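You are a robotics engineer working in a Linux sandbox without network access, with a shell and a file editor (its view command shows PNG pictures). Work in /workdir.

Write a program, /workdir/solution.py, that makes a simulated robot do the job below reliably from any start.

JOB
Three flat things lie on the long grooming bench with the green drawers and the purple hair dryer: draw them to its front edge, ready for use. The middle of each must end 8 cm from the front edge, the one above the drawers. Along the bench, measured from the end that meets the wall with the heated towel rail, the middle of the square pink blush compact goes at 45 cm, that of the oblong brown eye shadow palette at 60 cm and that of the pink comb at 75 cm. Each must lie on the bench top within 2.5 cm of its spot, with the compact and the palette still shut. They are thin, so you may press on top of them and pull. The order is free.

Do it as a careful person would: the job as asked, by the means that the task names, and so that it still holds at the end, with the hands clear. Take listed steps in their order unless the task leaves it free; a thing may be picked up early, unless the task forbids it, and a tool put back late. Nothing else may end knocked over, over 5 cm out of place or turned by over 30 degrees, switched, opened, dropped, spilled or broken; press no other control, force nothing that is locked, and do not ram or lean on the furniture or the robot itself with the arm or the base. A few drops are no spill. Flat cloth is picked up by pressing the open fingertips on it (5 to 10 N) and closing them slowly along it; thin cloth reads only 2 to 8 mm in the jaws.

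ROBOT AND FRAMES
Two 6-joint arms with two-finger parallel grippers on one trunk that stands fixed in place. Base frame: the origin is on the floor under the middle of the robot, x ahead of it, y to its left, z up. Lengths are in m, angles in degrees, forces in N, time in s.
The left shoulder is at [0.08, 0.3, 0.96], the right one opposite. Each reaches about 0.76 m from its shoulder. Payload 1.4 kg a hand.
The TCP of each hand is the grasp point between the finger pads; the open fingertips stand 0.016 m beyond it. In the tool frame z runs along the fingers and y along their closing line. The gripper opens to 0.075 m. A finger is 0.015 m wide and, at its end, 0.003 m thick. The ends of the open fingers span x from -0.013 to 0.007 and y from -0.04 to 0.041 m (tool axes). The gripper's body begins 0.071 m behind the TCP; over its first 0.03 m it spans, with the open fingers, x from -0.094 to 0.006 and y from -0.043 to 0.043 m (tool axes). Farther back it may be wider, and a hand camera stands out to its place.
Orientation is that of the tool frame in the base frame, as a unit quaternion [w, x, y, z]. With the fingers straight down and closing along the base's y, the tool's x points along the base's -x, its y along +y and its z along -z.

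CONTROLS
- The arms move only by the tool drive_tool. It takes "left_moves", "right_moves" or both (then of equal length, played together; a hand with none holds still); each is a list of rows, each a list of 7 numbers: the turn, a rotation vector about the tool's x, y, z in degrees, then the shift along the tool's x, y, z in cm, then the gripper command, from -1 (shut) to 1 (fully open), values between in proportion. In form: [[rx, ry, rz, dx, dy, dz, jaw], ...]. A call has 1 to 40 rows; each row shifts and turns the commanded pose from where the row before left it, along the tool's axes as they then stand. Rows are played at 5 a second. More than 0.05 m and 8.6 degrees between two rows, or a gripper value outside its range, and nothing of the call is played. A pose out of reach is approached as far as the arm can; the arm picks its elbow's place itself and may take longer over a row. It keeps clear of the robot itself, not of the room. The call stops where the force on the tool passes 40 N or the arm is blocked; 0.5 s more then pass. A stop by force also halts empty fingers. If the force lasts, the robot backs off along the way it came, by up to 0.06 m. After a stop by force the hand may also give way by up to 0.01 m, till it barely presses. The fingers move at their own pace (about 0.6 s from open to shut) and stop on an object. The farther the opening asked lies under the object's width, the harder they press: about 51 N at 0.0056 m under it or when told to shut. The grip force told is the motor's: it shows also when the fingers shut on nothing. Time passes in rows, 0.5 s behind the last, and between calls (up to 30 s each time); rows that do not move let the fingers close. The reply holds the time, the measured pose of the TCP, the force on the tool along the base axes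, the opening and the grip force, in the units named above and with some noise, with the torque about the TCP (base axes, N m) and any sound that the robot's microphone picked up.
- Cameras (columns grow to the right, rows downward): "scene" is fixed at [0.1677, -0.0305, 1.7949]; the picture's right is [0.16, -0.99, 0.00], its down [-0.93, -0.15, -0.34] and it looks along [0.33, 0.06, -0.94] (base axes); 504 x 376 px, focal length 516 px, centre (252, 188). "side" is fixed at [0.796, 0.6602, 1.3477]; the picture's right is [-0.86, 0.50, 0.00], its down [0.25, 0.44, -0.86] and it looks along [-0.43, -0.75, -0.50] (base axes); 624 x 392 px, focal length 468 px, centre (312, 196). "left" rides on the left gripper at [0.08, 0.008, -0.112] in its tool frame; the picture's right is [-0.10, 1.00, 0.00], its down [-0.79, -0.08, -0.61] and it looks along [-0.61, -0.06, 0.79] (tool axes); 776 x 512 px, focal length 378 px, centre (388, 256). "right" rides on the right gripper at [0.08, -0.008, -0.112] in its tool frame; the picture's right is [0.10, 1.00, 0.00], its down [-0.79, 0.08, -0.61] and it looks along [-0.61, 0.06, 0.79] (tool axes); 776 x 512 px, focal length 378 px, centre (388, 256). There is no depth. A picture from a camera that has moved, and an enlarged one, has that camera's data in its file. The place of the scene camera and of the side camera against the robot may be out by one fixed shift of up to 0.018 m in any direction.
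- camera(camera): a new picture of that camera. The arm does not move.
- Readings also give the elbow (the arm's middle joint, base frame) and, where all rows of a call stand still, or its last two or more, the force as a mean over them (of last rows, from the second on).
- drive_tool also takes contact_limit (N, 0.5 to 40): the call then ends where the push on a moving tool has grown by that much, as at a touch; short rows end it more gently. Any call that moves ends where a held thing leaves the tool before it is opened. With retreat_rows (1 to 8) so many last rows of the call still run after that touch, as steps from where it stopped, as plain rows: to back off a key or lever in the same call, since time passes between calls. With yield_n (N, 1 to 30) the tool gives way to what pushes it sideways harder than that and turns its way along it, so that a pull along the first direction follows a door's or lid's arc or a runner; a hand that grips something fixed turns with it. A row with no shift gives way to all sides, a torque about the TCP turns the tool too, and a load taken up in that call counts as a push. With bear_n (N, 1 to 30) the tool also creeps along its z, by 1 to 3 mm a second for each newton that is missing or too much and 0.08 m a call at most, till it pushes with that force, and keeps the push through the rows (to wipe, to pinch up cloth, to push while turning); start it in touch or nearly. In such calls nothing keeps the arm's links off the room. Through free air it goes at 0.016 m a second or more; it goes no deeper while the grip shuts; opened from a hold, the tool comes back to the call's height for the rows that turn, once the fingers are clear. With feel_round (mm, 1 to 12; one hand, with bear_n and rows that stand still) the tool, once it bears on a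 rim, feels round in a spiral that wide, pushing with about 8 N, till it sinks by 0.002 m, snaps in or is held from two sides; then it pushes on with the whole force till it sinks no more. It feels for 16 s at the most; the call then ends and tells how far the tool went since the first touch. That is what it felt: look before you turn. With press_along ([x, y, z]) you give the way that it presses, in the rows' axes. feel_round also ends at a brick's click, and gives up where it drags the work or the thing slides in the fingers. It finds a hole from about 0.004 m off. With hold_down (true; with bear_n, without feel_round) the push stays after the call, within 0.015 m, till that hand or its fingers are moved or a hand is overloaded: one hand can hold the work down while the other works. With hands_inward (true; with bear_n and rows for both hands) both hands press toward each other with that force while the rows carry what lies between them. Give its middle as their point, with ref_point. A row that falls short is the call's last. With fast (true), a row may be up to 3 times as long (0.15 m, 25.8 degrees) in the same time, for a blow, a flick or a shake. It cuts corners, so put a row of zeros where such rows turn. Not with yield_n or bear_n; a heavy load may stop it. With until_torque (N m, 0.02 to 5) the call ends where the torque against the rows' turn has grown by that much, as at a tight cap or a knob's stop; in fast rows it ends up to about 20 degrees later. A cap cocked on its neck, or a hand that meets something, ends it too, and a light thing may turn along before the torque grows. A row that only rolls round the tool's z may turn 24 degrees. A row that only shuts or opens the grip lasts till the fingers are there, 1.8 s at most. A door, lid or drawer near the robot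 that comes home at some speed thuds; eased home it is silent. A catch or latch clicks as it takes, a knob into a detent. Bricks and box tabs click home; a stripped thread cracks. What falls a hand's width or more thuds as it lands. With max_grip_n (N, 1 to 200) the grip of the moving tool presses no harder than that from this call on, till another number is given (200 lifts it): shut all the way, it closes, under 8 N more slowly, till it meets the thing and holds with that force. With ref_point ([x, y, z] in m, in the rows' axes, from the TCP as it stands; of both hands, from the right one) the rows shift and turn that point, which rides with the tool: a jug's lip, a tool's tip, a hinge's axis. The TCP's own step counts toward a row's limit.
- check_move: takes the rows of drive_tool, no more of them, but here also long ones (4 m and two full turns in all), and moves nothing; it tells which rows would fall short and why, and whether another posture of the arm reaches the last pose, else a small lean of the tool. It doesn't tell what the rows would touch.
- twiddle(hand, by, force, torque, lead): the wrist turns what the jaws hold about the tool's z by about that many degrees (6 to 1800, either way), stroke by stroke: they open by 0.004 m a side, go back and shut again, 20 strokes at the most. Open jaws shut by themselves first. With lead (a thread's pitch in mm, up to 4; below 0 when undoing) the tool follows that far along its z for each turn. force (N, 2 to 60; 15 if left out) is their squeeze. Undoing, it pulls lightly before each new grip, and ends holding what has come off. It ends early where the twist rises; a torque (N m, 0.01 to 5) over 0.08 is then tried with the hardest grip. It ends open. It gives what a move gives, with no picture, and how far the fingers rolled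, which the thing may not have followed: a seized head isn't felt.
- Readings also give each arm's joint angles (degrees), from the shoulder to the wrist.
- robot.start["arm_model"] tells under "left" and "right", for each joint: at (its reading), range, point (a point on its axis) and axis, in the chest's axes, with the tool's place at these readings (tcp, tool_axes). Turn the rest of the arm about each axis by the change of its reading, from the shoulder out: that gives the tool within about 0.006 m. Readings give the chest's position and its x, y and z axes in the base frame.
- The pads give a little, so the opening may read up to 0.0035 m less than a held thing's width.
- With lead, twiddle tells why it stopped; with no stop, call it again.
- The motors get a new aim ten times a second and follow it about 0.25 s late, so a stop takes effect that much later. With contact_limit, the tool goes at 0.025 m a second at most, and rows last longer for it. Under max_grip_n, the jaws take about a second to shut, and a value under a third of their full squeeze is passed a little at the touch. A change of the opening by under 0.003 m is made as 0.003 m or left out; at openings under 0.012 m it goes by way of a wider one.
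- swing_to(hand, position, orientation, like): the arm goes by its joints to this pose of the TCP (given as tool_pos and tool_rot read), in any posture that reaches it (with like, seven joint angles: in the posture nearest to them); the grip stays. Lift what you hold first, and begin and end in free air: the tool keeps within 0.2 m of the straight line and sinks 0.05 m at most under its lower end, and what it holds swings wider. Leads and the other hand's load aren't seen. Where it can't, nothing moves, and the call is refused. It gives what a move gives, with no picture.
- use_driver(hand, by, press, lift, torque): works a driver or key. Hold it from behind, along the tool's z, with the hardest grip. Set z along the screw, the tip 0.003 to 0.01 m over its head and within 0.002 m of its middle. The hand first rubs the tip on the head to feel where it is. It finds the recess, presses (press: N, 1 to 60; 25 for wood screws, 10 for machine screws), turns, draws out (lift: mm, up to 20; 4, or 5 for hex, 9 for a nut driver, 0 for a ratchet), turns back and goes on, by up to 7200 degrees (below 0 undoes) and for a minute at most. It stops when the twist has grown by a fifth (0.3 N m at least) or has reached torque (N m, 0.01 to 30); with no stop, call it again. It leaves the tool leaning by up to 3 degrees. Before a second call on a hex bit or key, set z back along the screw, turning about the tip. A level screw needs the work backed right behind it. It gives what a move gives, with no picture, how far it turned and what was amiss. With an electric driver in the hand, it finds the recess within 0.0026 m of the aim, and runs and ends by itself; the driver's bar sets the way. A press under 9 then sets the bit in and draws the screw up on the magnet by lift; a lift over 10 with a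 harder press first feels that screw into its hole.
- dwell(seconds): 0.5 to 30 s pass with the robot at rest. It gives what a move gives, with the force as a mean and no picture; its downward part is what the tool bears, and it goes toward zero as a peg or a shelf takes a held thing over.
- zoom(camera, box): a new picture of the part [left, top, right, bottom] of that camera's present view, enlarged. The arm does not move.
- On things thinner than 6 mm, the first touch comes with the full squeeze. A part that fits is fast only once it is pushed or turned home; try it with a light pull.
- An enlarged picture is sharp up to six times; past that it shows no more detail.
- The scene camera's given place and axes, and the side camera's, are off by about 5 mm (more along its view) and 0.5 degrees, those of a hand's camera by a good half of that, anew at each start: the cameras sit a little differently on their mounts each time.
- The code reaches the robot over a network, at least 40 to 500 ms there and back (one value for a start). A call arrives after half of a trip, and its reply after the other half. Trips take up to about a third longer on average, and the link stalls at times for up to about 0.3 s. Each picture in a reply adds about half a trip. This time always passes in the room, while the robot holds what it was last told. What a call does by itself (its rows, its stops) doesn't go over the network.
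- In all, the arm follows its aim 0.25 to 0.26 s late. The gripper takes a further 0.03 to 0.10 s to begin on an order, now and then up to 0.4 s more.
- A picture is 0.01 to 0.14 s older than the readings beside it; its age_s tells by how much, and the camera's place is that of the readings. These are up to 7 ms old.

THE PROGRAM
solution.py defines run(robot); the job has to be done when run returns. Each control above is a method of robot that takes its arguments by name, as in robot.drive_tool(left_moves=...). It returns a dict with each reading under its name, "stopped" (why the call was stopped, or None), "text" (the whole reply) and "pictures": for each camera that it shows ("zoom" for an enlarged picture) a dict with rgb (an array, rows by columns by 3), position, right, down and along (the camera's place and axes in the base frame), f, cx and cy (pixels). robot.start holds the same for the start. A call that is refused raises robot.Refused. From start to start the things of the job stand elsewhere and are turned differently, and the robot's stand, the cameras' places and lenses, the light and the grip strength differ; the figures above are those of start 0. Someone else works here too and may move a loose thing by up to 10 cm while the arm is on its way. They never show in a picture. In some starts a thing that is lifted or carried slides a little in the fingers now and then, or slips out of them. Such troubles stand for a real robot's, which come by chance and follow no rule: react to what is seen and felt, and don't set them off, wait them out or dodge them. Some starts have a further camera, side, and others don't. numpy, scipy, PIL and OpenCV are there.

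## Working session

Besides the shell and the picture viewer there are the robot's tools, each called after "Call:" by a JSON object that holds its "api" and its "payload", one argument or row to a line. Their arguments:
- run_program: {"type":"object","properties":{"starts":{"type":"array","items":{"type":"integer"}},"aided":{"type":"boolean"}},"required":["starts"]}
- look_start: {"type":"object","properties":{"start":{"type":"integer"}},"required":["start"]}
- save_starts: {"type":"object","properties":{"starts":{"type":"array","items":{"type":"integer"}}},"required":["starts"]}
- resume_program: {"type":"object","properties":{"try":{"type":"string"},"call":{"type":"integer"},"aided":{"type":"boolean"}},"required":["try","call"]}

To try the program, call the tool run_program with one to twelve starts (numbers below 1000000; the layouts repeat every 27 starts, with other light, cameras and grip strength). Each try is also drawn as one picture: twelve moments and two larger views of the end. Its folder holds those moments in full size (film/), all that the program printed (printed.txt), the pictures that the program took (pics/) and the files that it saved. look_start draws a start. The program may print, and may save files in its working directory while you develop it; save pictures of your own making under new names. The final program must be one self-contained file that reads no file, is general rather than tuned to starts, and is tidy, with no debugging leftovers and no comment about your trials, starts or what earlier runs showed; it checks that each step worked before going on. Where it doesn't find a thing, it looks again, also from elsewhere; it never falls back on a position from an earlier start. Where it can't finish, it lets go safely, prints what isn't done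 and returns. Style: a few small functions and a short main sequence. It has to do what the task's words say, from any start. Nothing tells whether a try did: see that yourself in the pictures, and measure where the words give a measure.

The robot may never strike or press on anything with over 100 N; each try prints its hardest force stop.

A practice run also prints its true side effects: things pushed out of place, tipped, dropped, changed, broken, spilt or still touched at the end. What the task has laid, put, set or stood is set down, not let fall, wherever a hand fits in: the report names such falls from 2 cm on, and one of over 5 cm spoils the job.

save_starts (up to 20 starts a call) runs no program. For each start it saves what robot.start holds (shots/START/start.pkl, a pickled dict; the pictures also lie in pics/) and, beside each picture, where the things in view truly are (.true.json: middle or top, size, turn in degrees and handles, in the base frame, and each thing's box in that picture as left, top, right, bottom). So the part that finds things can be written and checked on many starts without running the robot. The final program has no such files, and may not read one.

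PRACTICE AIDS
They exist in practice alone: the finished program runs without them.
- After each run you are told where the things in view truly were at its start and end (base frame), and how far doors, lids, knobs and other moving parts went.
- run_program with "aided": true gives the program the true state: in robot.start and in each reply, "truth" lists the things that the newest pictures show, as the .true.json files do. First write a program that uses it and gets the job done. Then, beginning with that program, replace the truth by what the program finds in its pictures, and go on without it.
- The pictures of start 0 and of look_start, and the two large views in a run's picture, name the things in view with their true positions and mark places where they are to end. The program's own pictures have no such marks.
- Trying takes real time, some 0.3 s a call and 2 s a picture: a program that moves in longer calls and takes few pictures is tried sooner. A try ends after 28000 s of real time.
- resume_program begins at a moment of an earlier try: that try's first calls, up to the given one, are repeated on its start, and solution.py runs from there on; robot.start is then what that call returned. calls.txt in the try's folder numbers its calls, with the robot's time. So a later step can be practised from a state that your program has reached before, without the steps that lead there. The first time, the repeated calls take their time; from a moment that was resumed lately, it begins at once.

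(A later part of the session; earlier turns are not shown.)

```bash
cd /workdir && cat solution.py
```

```text
"""Draw the compact, the palette and the comb to their spots at the grooming bench's front edge.

All pictures are tied to one map of the bench top by its speckled pattern, which corrects the
cameras' and the hands' poses. The front edge and the wall end are measured on that map. Each
thing is then pressed with the shut fingertips and slid to its spot under the hand's camera.
"""
import contextlib
import itertools
from collections import Counter, namedtuple

import cv2
import numpy as np
from scipy.optimize import least_squares, minimize
from scipy.spatial.distance import cdist
from scipy.spatial.transform import Rotation

Thing = namedtuple("Thing", "name colour length width height from_wall")
THINGS = (Thing("blush compact", "pink", 0.066, 0.066, 0.017, 0.45),
          Thing("eye shadow palette", "brown", 0.125, 0.066, 0.015, 0.60),
          Thing("comb", "pink", 0.160, 0.031, 0.004, 0.75))
FROM_EDGE = 0.08
ALLOWED, GOOD, EXACT = 0.025, 0.010, 0.004      # distances from a spot: the job's, left alone, aimed for
ATTEMPTS = 5                                    # for each thing
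BENCH_Z = 0.88

# The map's grid: rows go along the base's x, columns along its y.
CELL = 0.001
ORIGIN = np.array([0.25, -0.88])
XS, YS = ORIGIN[0] + CELL * np.arange(560), ORIGIN[1] + CELL * np.arange(1480)
GRID = np.stack(np.meshgrid(XS, YS, indexing="ij"), -1)
UNSEEN = -9                                     # the brightness of a cell outside the picture
FRINGE = 0.003                                  # filtering loses so much of the pattern along a wall

TIP = np.array([-0.003, 0.0, 0.016])            # middle of the shut fingers' end, in the tool frame
WRIST = np.array([-0.046, 0.0, -0.24])          # the wrist joint, in the tool frame
SPAN = 0.495                                    # from shoulder to wrist, with the elbow still bent
PRESS_N = 3
HOVER = 0.04
UP = np.array([0.0, 0.0, 1.0])

# Where the hands look from: side, fingertip position and (heading, lean, roll).
LOOKOUTS = (("left", (0.29, 0.30, 1.085), (0, 22, 0)), ("left", (0.33, 0.18, 1.085), (-10, 22, 0)),
            ("right", (0.33, -0.18, 1.085), (10, 22, 0)), ("right", (0.32, -0.31, 1.085), (-14, 22, 0)),
            ("right", (0.40, -0.32, 1.065), (0, 20, 35)))
MORE_LOOKOUTS = (("left", (0.40, 0.36, 1.07), (0, 20, -25)), ("left", (0.40, 0.12, 1.06), (-25, 22, 0)),
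                 ("right", (0.40, -0.12, 1.06), (25, 22, 0)), ("right", (0.44, -0.34, 1.08), (-5, 24, 55)))


class Trouble(Exception):
    """A step did not work as planned."""


# ---------------------------------------------------------------- pictures and the map

class View:
    """A picture with its camera's pose, which is corrected by a shift and a turn about a pivot."""

    def __init__(self, picture, tip=None):
        self.rgb, self.f = picture["rgb"], picture["f"]
        self.centre = np.array([picture["cx"], picture["cy"]])
        self.told = np.array(picture["position"]), np.array([picture[k] for k in ("right", "down", "along")])
        self.pivot = self.told[0] if tip is None else tip
        self.doubt = np.repeat([0.011, np.radians(0.5)] if tip is None else [0.005, np.radians(4)], 3)
        self.marks = None
        self.correct(np.zeros(6))

    def correct(self, error):
        self.error = np.array(error)
        turn = Rotation.from_rotvec(self.error[3:]).as_matrix()
        self.position = self.pivot + self.error[:3] + turn @ (self.told[0] - self.pivot)
        self.axes = self.told[1] @ turn.T
        return self

    def project(self, places, height=0.0):
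        points = np.concatenate([places, np.full_like(places[..., :1], BENCH_Z + height)], -1)
        seen = (points - self.position) @ self.axes.T
        return seen[..., :2] / np.maximum(seen[..., 2:], 1e-3) * self.f + self.centre

    def cast(self, pixels):
        rays = np.c_[(pixels - self.centre) / self.f, np.ones(len(pixels))] @ self.axes
        return (self.position + rays * (BENCH_Z - self.position[2]) / rays[:, 2:])[:, :2]

    def plan(self, height=0.0):
        """Brightness, redness and blueness on the map's grid, as logarithms against the bench top's."""
        rgb = cv2.remap(self.rgb, (self.project(GRID, height) - 0.5).astype(np.float32), None, cv2.INTER_LINEAR)
        logs = np.log(rgb.astype(np.float32) + 4)
        strip = logs[(XS > 0.38) & (XS < 0.62)][::3, ::3].reshape(-1, 3)
        white = np.median(strip[strip[:, 1] >= np.percentile(strip[:, 1], 99.5) - 0.3], 0)
        red, green, blue = np.moveaxis(logs - white, -1, 0)
        shown = rgb.any(2)
        return np.where(shown, green, UNSEEN), blur(red - green, 1) * shown, blur(blue - green, 1) * shown


def blur(image, cells):
    return cv2.GaussianBlur(image.astype(np.float32), (0, 0), cells)


def morph(image, operation, cells):
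    disc = cv2.getStructuringElement(cv2.MORPH_ELLIPSE, (cells, cells))
    return cv2.morphologyEx(image.astype(np.float32), operation, disc)


def is_bare(light, red, blue):
    """Where a plan shows the bare bench top: light and without colour."""
    return (light > -0.6) & (np.abs(red) < 0.07) & (np.abs(blue) < 0.12)


def speckle(light, mask):
    """The fine pattern of a plan within a mask, from -1 to 1."""
    fine, coarse = (blur(light * mask, cells) / (blur(mask, cells) + 1e-6) for cells in (1.2, 6))
    return np.clip((fine - coarse) * mask / 0.1, -1, 1)


def landmarks(view):
    """Pixels and descriptors of the bench top's speckles, found strip by strip to spare memory."""
    plan = view.plan()
    bare = morph(morph(is_bare(*plan), cv2.MORPH_CLOSE, 5), cv2.MORPH_ERODE, 5)
    image = (128 + 127 * speckle(plan[0], bare)).astype(np.uint8)
    finder, cells, codes = cv2.SIFT_create(contrastThreshold=0.02), [], []
    for columns in np.array_split(np.arange(len(YS)), 4):
        points, found = finder.detectAndCompute(image[:, columns], bare[:, columns].astype(np.uint8))
        cells += [(point.pt[1], point.pt[0] + columns[0]) for point in points]
        codes += list(found) if points else []
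    return view.project(ORIGIN + CELL * np.reshape(cells, (-1, 2))), np.array(codes)


def alike(places_a, codes_a, places_b, codes_b):
    """Pairs of indices of speckles that lie near each other and look distinctly alike."""
    for first in range(0, len(places_a), 250):
        near = cdist(places_a[first:first + 250], places_b) < 0.15
        for match in cv2.BFMatcher().knnMatch(codes_a[first:first + 250], codes_b, 2, mask=near.astype(np.uint8)):
            if len(match) == 2 and match[0].distance < 0.8 * match[1].distance:
                yield first + match[0].queryIdx, match[0].trainIdx


def link(a, b, least=12):
    """The two views with their pixels that show the same speckles, or None."""
    (pixels_a, codes_a), (pixels_b, codes_b) = a.marks, b.marks
    if min(len(pixels_a), len(pixels_b)) < least:
        return None
    on_a, on_b = a.cast(pixels_a), b.cast(pixels_b)
    pairs = list(alike(on_a, codes_a, on_b, codes_b))
    if len(pairs) < least:
        return None
    i, j = np.transpose(pairs)
    warp, good = cv2.findHomography(on_a[i], on_b[j], cv2.RANSAC, 0.0015)
    if warp is None:
        return None
    i, j = i[good.ravel() > 0], j[good.ravel() > 0]
    return (a, b, pixels_a[i], pixels_b[j]) if len(set(j)) >= least else None


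def register(views, fixed=()):
    """Correct the views' poses until they agree with each other and the fixed ones; give those that match."""
    for view in views:
        view.marks = landmarks(view)
    pairs = [*itertools.combinations(views, 2), *itertools.product(views, fixed)]
    links = [found for found in itertools.starmap(link, pairs) if found]
    views = [view for view in views if any(view in found[:2] for found in links)]

    def misfit(errors):
        doubts = [view.correct(error).error / view.doubt for view, error in zip(views, errors.reshape(-1, 6))]
        return np.concatenate(doubts + [(a.project(b.cast(in_b)) - in_a).ravel() for a, b, in_a, in_b in links])

    if views:
        errors = np.concatenate([view.error for view in views])
        misfit(least_squares(misfit, errors, x_scale=0.01, loss="soft_l1").x)
    return views


def scene_view(robot):
    """The scene camera's picture at twice its usual sharpness, from four enlargements."""
    height, width = np.array(robot.start["pictures"]["scene"]["rgb"].shape[:2]) // 2
    tiles = [[robot.zoom(camera="scene", box=[int(v) for v in (x, y, x + width, y + height)])["pictures"]["zoom"]
              for x in (0, width)] for y in (0, height)]
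    return View(dict(tiles[0][0], rgb=np.vstack([np.hstack([tile["rgb"] for tile in row]) for row in tiles])))


# ---------------------------------------------------------------- the bench

def agreement(plans, axis):
    """Per cell: how the views' patterns agree across an axis, how they would at best, and if two show it."""
    total = power = count = shown = 0
    for light, red, _ in plans:
        mask = morph((light > -1) & (np.abs(red) < 0.15), cv2.MORPH_ERODE, 3)
        slope = np.clip(np.gradient(speckle(light, mask), axis=1 - axis), -0.2, 0.2) * mask
        total, power, count, shown = total + slope, power + slope ** 2, count + mask, shown + (light > UNSEEN)
    return np.array([total ** 2 - power, (count - 1) * power, shown > 1])


def pattern_end(band):
    """Going toward the first row of a band, the row where the views stop sharing a pattern; else None."""
    shared, best, shown = band.mean(2)
    likeness = shared / (best + 1e-4)
    gain = np.where(shown > 0.3, likeness - np.percentile(likeness, 90) / 2, 0)
    end = int(np.cumsum(gain).argmin())
    clear = end > 15 and shown[end - 15] > 0.3 and likeness[end:end + 30].mean() > 0.25
    return end if clear else None


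class Bench:
    """The front corner at the wall and the bench's axes, measured on registered views."""

    def __init__(self, scene, hand_views):
        self.scene, self.views = scene, register([scene, *hand_views])
        if scene not in self.views:
            raise Trouble("the pictures do not match each other")
        plans = [view.plan() for view in self.views]
        ahead = agreement(plans, 0)[:, XS < 0.52]
        ends = [(y, pattern_end(ahead[:, :, np.abs(YS - y) < 0.07])) for y in np.arange(-0.4, 0.41, 0.1)]
        edge = np.array([(y, XS[end]) for y, end in ends if end])
        if len(edge) < 4:
            raise Trouble("the bench's front edge is not seen")
        slope = np.median([(a[1] - b[1]) / (a[0] - b[0]) for a, b in itertools.combinations(edge, 2)])
        front = np.median(edge[:, 1] - slope * edge[:, 0])
        self.along, self.inward = np.array([[slope, 1], [1, -slope]]) / np.hypot(slope, 1)
        band = np.abs(XS - (front - 0.6 * slope + 0.1)) < 0.085
        end = pattern_end(agreement(plans, 1)[:, band][:, :, YS < -0.2].transpose(0, 2, 1))
        if end is None:
            raise Trouble("the bench's end at the wall is not seen")
        wall = YS[end] - FRINGE + 0.1 * slope
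        self.corner = np.array([front + slope * wall, wall])
        self.region = ((GRID - self.corner) @ self.inward > 0.01) & ((GRID - self.corner) @ self.along > 0)

    def spot(self, thing):
        return self.corner + thing.from_wall * self.along + FROM_EDGE * self.inward

    def miss(self, thing, pose):
        return np.linalg.norm(pose[:2] - self.spot(thing))


# ---------------------------------------------------------------- the things; a pose is (x, y, yaw)

def corners(thing, pose, margin=0.0):
    c, s = np.cos(pose[2]), np.sin(pose[2])
    half = np.array([thing.length, thing.width]) / 2 + margin
    return pose[:2] + np.array([[1, 1], [1, -1], [-1, -1], [-1, 1]]) * half @ np.array([[c, s], [-s, c]])


def depth_inside(thing, pose, point):
    """How far a point lies within the thing's outline (below zero: outside)."""
    return cv2.pointPolygonTest(corners(thing, pose).astype(np.float32), tuple(map(float, point[:2])), True)


def hull_mask(points):
    """The map's cells within the convex hull of some points."""
    mask = np.zeros(GRID.shape[:2], np.uint8)
    cells = (points - ORIGIN)[:, ::-1] / CELL
    return cv2.fillConvexPoly(mask, cv2.convexHull((cells * 16).astype(np.int32)), 1, shift=4).view(bool)


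def likeness_of_colour(thing, light, red, blue):
    """From 0 to 1. Pink in a shadow is darker and warmer; what is dark and bluish is purple."""
    if thing.colour == "pink":
        like = np.clip((red - 0.06) / 0.08, 0, 1) * (blue > -0.3 * red) * (light > np.where(blue < 0.15, -1.7, -0.9))
    else:
        like = np.clip((red - 0.08) / 0.1, 0, 1) * (blue < -0.4 * red) * (light < -0.2)
    return morph(like, cv2.MORPH_CLOSE, 9)


def rough_pose(thing, colour, evidence, region):
    """Score and pose of the best place where the thing's outline is full of its colour and its rim is not."""
    colour, evidence = (cv2.resize(a, None, fx=0.25, fy=0.25, interpolation=cv2.INTER_AREA) for a in (colour, evidence))
    x, y = np.mgrid[-28:29, -28:29] * 4 * CELL
    guesses = []
    for yaw in np.radians(np.arange(0, 180, 6)):
        c, s = np.cos(yaw), np.sin(yaw)
        out = np.maximum(np.abs(x * c + y * s) - thing.length / 2, np.abs(y * c - x * s) - thing.width / 2)
        inside, rim = (mask / mask.sum() for mask in (out < 0, (out > 0.008) & (out < 0.022)))
        score = cv2.filter2D(evidence, -1, inside) - 1.5 * cv2.filter2D(colour, -1, rim)
        score[~region[2::4, 2::4]] = -1
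        cell = np.unravel_index(score.argmax(), score.shape)
        guesses.append((score[cell], *(ORIGIN + (4 * np.array(cell) + 1.5) * CELL), yaw))
    return max(guesses)


def locate(view, thing, region, least):
    """The thing's pose with its middle in a region, or None; what the fingers hide counts neither way."""
    plan = view.plan(thing.height)
    colour = likeness_of_colour(thing, *plan)
    evidence = blur(colour - (1 - colour) * is_bare(*plan), 1)
    score, *guess = rough_pose(thing, colour, evidence, region)
    parallax = thing.height / (view.position[2] - BENCH_Z)

    def misfit(pose):
        top = corners(thing, pose)
        return -evidence[hull_mask(np.vstack([top, top + parallax * (view.position[:2] - top)]))].sum()

    if score < least:
        return None
    simplex = guess + np.vstack([np.zeros(3), np.diag([0.006, 0.006, 0.08])])
    return minimize(misfit, guess, method="Nelder-Mead", options=dict(initial_simplex=simplex, xatol=2e-4, fatol=2)).x


def plan_route(bench, scene, poses, thing):
    """Cost and waypoints of the way to the thing's spot that keeps clearest of everything else."""
    pose, spot = poses[thing], bench.spot(thing)
    plan = scene.plan()
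    taken = (morph(~is_bare(*plan) & (plan[0] > UNSEEN), cv2.MORPH_OPEN, 5) > 0) & bench.region
    for other in poses:
        taken &= ~hull_mask(corners(other, poses[other], 0.016))
    for other in poses.keys() - {thing}:
        taken |= hull_mask(corners(other, poses[other]))

    def cost(route):
        stops = [pose[:2], *route]
        legs = [np.vstack([corners(thing, np.append(stop, pose[2]), 0.015) for stop in leg])
                for leg in zip(stops, stops[1:])]
        swept = np.any([hull_mask(leg) for leg in legs], 0)
        return 200 * CELL ** 2 * (swept & taken).sum() + np.linalg.norm(np.diff(stops, axis=0), axis=1).sum()

    across = (pose[:2] - spot) @ bench.along
    detours = [[spot + side * bench.along + depth * bench.inward, spot]
               for side in np.linspace(0, across, 5) for depth in (0, 0.03, 0.06, 0.09, 0.13)]
    route = min([[spot], *detours], key=lambda route: cost(route) + 0.01 * len(route))
    return cost(route) - np.linalg.norm(pose[:2] - spot), route


# ---------------------------------------------------------------- the arms

def tool_axes(heading, lean, roll):
    """Fingers down, leaning outward along a heading, then rolled about their own axis."""
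    return Rotation.from_euler("ZYZ", [heading, 180 - lean, roll], degrees=True).as_matrix()


class Arm:
    """One arm: where its fingertip is told to be (aim), is read to be (tip), and that reading's error."""

    def __init__(self, robot, side):
        self.robot, self.side = robot, side
        self.sign = 1 if side == "left" else -1
        self.base = np.array([0.06, 0.3 * self.sign])
        self.error, self.heading, self.roll, self.pressing = np.zeros(6), 0.0, 0.0, False
        self.read(robot.start)
        self.aim, self.aim_axes = self.tip, self.axes

    def read(self, reply):
        w, x, y, z = reply[self.side + "_tool_rot"]
        self.axes = Rotation.from_quat([x, y, z, w]).as_matrix()
        self.tip = reply[self.side + "_tool_pos"] + self.axes @ TIP

    def on_map(self):
        return self.tip + self.error[:3]

    def distance(self, point):
        return np.linalg.norm(point[:2] - self.base)

    def move(self, aim, axes, step=0.03, rows=1, **options):
        """Go straight to a pose of the fingertip, with the fingers shut."""
        shift = (aim - axes @ TIP) - (self.aim - self.aim_axes @ TIP)
        turn = Rotation.from_matrix(self.aim_axes.T @ axes).as_rotvec(degrees=True)
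        rows = int(np.ceil(max(rows, np.linalg.norm(shift) / step, np.linalg.norm(turn) / 7)))
        frames = self.aim_axes @ Rotation.from_rotvec(np.outer(np.arange(rows), turn / rows), degrees=True).as_matrix()
        moves = [np.r_[turn / rows, 100 * shift @ frame / rows, -1].tolist() for frame in frames]
        reply = self.robot.drive_tool(**{self.side + "_moves": moves}, **options)
        self.read(reply)
        self.aim, self.aim_axes = np.array(aim), axes
        if reply["stopped"]:
            self.aim, self.aim_axes, self.pressing = self.tip, self.axes, False
            raise Trouble(f"the {self.side} arm was stopped: {reply['stopped']}")

    def working_axes(self, aim):
        """As upright as the reach allows, for the fingertips grip only then."""
        for lean in np.arange(12, 46, 0.5):
            axes = tool_axes(self.heading, lean, self.roll)
            wrist = aim + axes @ (WRIST - TIP)
            if np.hypot(self.distance(wrist) - 0.02, wrist[2] - 0.96) < SPAN:
                return axes
        raise Trouble("the place is out of reach")

    def go(self, point, step):
        """Move the fingertip through the air to a point of the map."""
        aim = point - self.error[:3]
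        self.move(aim, self.working_axes(aim), step)

    def nudge(self, shift):
        self.move(self.aim + shift, self.working_axes(self.aim + shift), 0.01)

    def bear(self, shift, rows=2):
        """Shift the fingertip sideways while it presses straight down."""
        aim = self.aim + np.append(shift, 0)
        axes = self.working_axes(aim)
        self.pressing = True
        self.move(aim, axes, 0.007, rows, bear_n=PRESS_N, press_along=(-UP @ self.aim_axes).tolist())

    def let_go(self):
        """Pressing has sunk the aim: bring it back to the fingertip, so that rising drags nothing along."""
        self.pressing = False
        self.aim = np.append(self.aim[:2], self.tip[2] - 0.03)
        self.move(self.tip, self.axes, rows=3)
        self.move(self.aim + HOVER * UP, self.aim_axes, 0.015)
        self.aim = np.append(self.aim[:2], self.tip[2])

    def park(self):
        """Rise from the bench and wait in front of it, out of the scene camera's way."""
        if self.pressing:
            self.let_go()
        if self.tip[2] < BENCH_Z + 0.08:
            self.move(np.array([self.aim[0] - 0.01, self.aim[1], BENCH_Z + 0.11]), self.aim_axes)
        self.move(np.array([0.22, 0.3 * self.sign, 1.04]), tool_axes(0, 15, 0))

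    def picture(self):
        return View(self.robot.camera(camera=self.side)["pictures"][self.side], self.tip).correct(self.error)

    def look(self, bench):
        """A picture that is tied to the map, or None; it also tells where the fingertip truly is."""
        view = self.picture()
        if not register([view], bench.views):
            return None
        self.error = view.error
        return view


# ---------------------------------------------------------------- the job

def tour(arms, lookouts):
    """Bring the hands to their lookouts in turn and yield the arm that stands at each."""
    for side, group in itertools.groupby(lookouts, key=lambda lookout: lookout[0]):
        for _, point, angles in group:
            arms[side].move(np.array(point), tool_axes(*angles))
            yield arms[side]
        arms[side].park()


def survey(robot, arms):
    """Map the bench top and measure its edges, with further pictures where the first do not do."""
    views = []
    for lookouts in (LOOKOUTS, MORE_LOOKOUTS):
        views += [arm.picture() for arm in tour(arms, lookouts)]
        try:
            return Bench(scene_view(robot), views)
        except Trouble as trouble:
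            print("Survey:", trouble)
    raise Trouble("the bench could not be measured")


def find_things(robot, arms, bench):
    """The scene camera's view and the poses of the things; the hands look for those that it misses."""
    scene = View(robot.camera(camera="scene")["pictures"]["scene"]).correct(bench.scene.error)
    poses = {thing: locate(scene, thing, bench.region, 0.7) for thing in THINGS}
    for lookout in (*LOOKOUTS[1:4], LOOKOUTS[0], *MORE_LOOKOUTS[:3]):
        missing = [thing for thing in THINGS if poses[thing] is None]
        for arm in tour(arms, [lookout] if missing else []):
            view = arm.look(bench)
            poses.update({thing: locate(view, thing, bench.region, 0.7) for thing in missing if view})
    return scene, {thing: pose for thing, pose in poses.items() if pose is not None}


def sight(arm, bench, thing):
    """The pose of the thing under the hand."""
    view = arm.look(bench)
    pose = view and locate(view, thing, np.linalg.norm(GRID - arm.on_map()[:2], axis=2) < 0.06, 0.45)
    if pose is None:
        raise Trouble(f"the {thing.name} is not seen under the hand")
    return pose


def press_point(arm, thing, pose):
    """The middle of the thing's top, or where that is far off, a nearer point that is well on it."""
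    toward = (arm.base - pose[:2]) / arm.distance(pose)
    points = pose[:2] + np.outer(np.linspace(0, np.clip(arm.distance(pose) - 0.55, 0, 0.03), 7), toward)
    points = [point for point in points if depth_inside(thing, pose, point) >= min(thing.width / 2 - 0.003, 0.019)]
    return np.append(points[-1], BENCH_Z + thing.height)


def press(arm, bench, thing, pose):
    """Put the fingertip on the thing, seen there at the last moment, and press."""
    point = press_point(arm, thing, pose)
    arm.heading = np.degrees(np.arctan2(*(point[:2] - arm.base)[::-1]))
    arm.go(point + [-0.03, 0, 0.09], 0.03)
    arm.go(point + HOVER * UP, 0.015)
    for height in (HOVER / 2, 0.008):
        seen = sight(arm, bench, thing)
        if np.linalg.norm(seen[:2] - pose[:2]) > 0.012:
            raise Trouble(f"the {thing.name} has moved")
        arm.nudge(press_point(arm, thing, seen) + height * UP - arm.on_map())
    arm.bear(np.zeros(2), rows=12)


def slide(arm, shift):
    """Move the pressing fingertip by a shift; it trails its aim, so go on until it is read to be there."""
    target, level = arm.tip[:2] + shift, arm.tip[2]
    for _ in range(12):
        gap = target - arm.tip[:2]
        if np.linalg.norm(gap) < 0.003:
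            return
        arm.bear(gap * min(1, 0.035 / np.linalg.norm(gap)))
        if arm.tip[2] < level - 0.011:
            raise Trouble("the fingertip slid off")
        if np.linalg.norm(arm.aim[:2] - arm.tip[:2]) > 0.08:
            raise Trouble("the fingertip is held back")


def pull(arm, bench, thing, route):
    """Pull the pressed thing along the route in short stretches, with a look after each."""
    pose = sight(arm, bench, thing)
    for waypoint in route:
        for _ in range(5):
            gap = waypoint - pose[:2]
            if np.linalg.norm(gap) < (EXACT if waypoint is route[-1] else GOOD):
                break
            if depth_inside(thing, pose, arm.on_map()) < 0.002:
                raise Trouble(f"the fingertip is not well on the {thing.name}")
            slide(arm, gap * min(1, 0.09 / np.linalg.norm(gap)))
            pose = sight(arm, bench, thing)


def draw(arms, bench, thing, pose, route, attempt):
    """Draw a thing with the arm that reaches it best; every two attempts its camera changes sides."""
    arm = min(arms.values(), key=lambda arm: max(arm.distance(pose), arm.distance(route[-1])))
    arm.roll = 90 * arm.sign * (-1) ** (attempt // 2)
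    print(f"Drawing the {thing.name} with the {arm.side} hand.")
    try:
        press(arm, bench, thing, pose)
        pull(arm, bench, thing, route)
    except Trouble as trouble:
        print("Letting go:", trouble)
    arm.park()


def draw_all(robot, arms, bench):
    """Draw whichever thing has the clearest way until all are seen on their spots; give their poses."""
    attempts = Counter()
    while True:
        scene, poses = find_things(robot, arms, bench)
        routes = {thing: plan_route(bench, scene, poses, thing) for thing in poses
                  if bench.miss(thing, poses[thing]) > GOOD and attempts[thing] < ATTEMPTS}
        if not routes:
            return poses
        thing = min(routes, key=lambda thing: routes[thing][0])
        draw(arms, bench, thing, poses[thing], routes[thing][1], attempts[thing])
        attempts[thing] += 1


def report(bench, poses):
    for thing in THINGS:
        if thing not in poses:
            print(f"NOT DONE: the {thing.name} was not found.")
        else:
            miss = bench.miss(thing, poses[thing])
            verdict = "Done" if miss < ALLOWED else "NOT DONE"
            print(f"{verdict}: the {thing.name} lies {100 * miss:.1f} cm from its spot.")


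def run(robot):
    arms = {side: Arm(robot, side) for side in ("left", "right")}
    try:
        for arm in arms.values():
            arm.park()
        bench = survey(robot, arms)
        report(bench, draw_all(robot, arms, bench))
    except (Trouble, robot.Refused) as trouble:
        print("NOT DONE: the things are not all on their spots:", trouble)
        for arm in arms.values():
            with contextlib.suppress(Trouble, robot.Refused):
                arm.park()
```

```bash
cd /workdir && for d in runs/017_start2203 runs/017_start2236 runs/017_start2374; do echo "== $d"; ls $d; cat $d/printed.txt; done
```

```text
== runs/017_start2203
calls.txt
film
film.png
pics
printed.txt
solution.py
views.pkl
Drawing the comb with the left hand.
Letting go: the comb has moved
Drawing the comb with the left hand.
Drawing the eye shadow palette with the left hand.
Drawing the blush compact with the right hand.
Done: the blush compact lies 0.1 cm from its spot.
Done: the eye shadow palette lies 0.1 cm from its spot.
Done: the comb lies 0.1 cm from its spot.
== runs/017_start2236
calls.txt
film
film.png
pics
printed.txt
solution.py
views.pkl
Drawing the blush compact with the right hand.
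Letting go: the blush compact is not seen under the hand
Drawing the blush compact with the right hand.
Drawing the eye shadow palette with the left hand.
Drawing the comb with the left hand.
Done: the blush compact lies 0.3 cm from its spot.
Done: the eye shadow palette lies 0.2 cm from its spot.
Done: the comb lies 0.1 cm from its spot.
== runs/017_start2374
calls.txt
film
film.png
pics
printed.txt
solution.py
views.pkl
Drawing the blush compact with the right hand.
Letting go: the blush compact has moved
Drawing the blush compact with the right hand.
Drawing the eye shadow palette with the left hand.
Drawing the comb with the left hand.
Done: the blush compact lies 0.4 cm from its spot.
Done: the eye shadow palette lies 0.1 cm from its spot.
Done: the comb lies 0.3 cm from its spot.
```

View /workdir/runs/017_start2374/film.png

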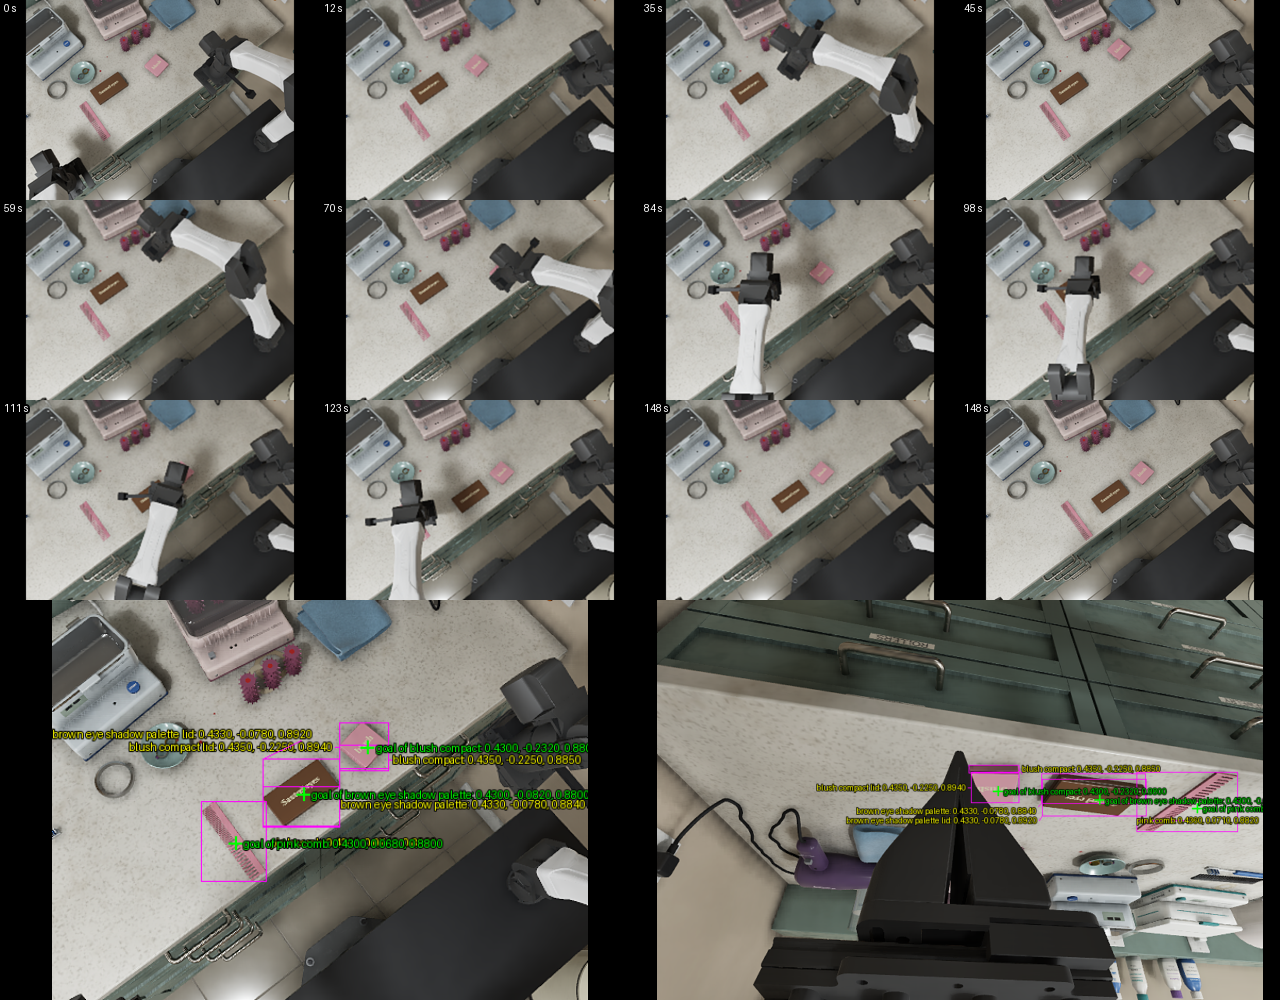

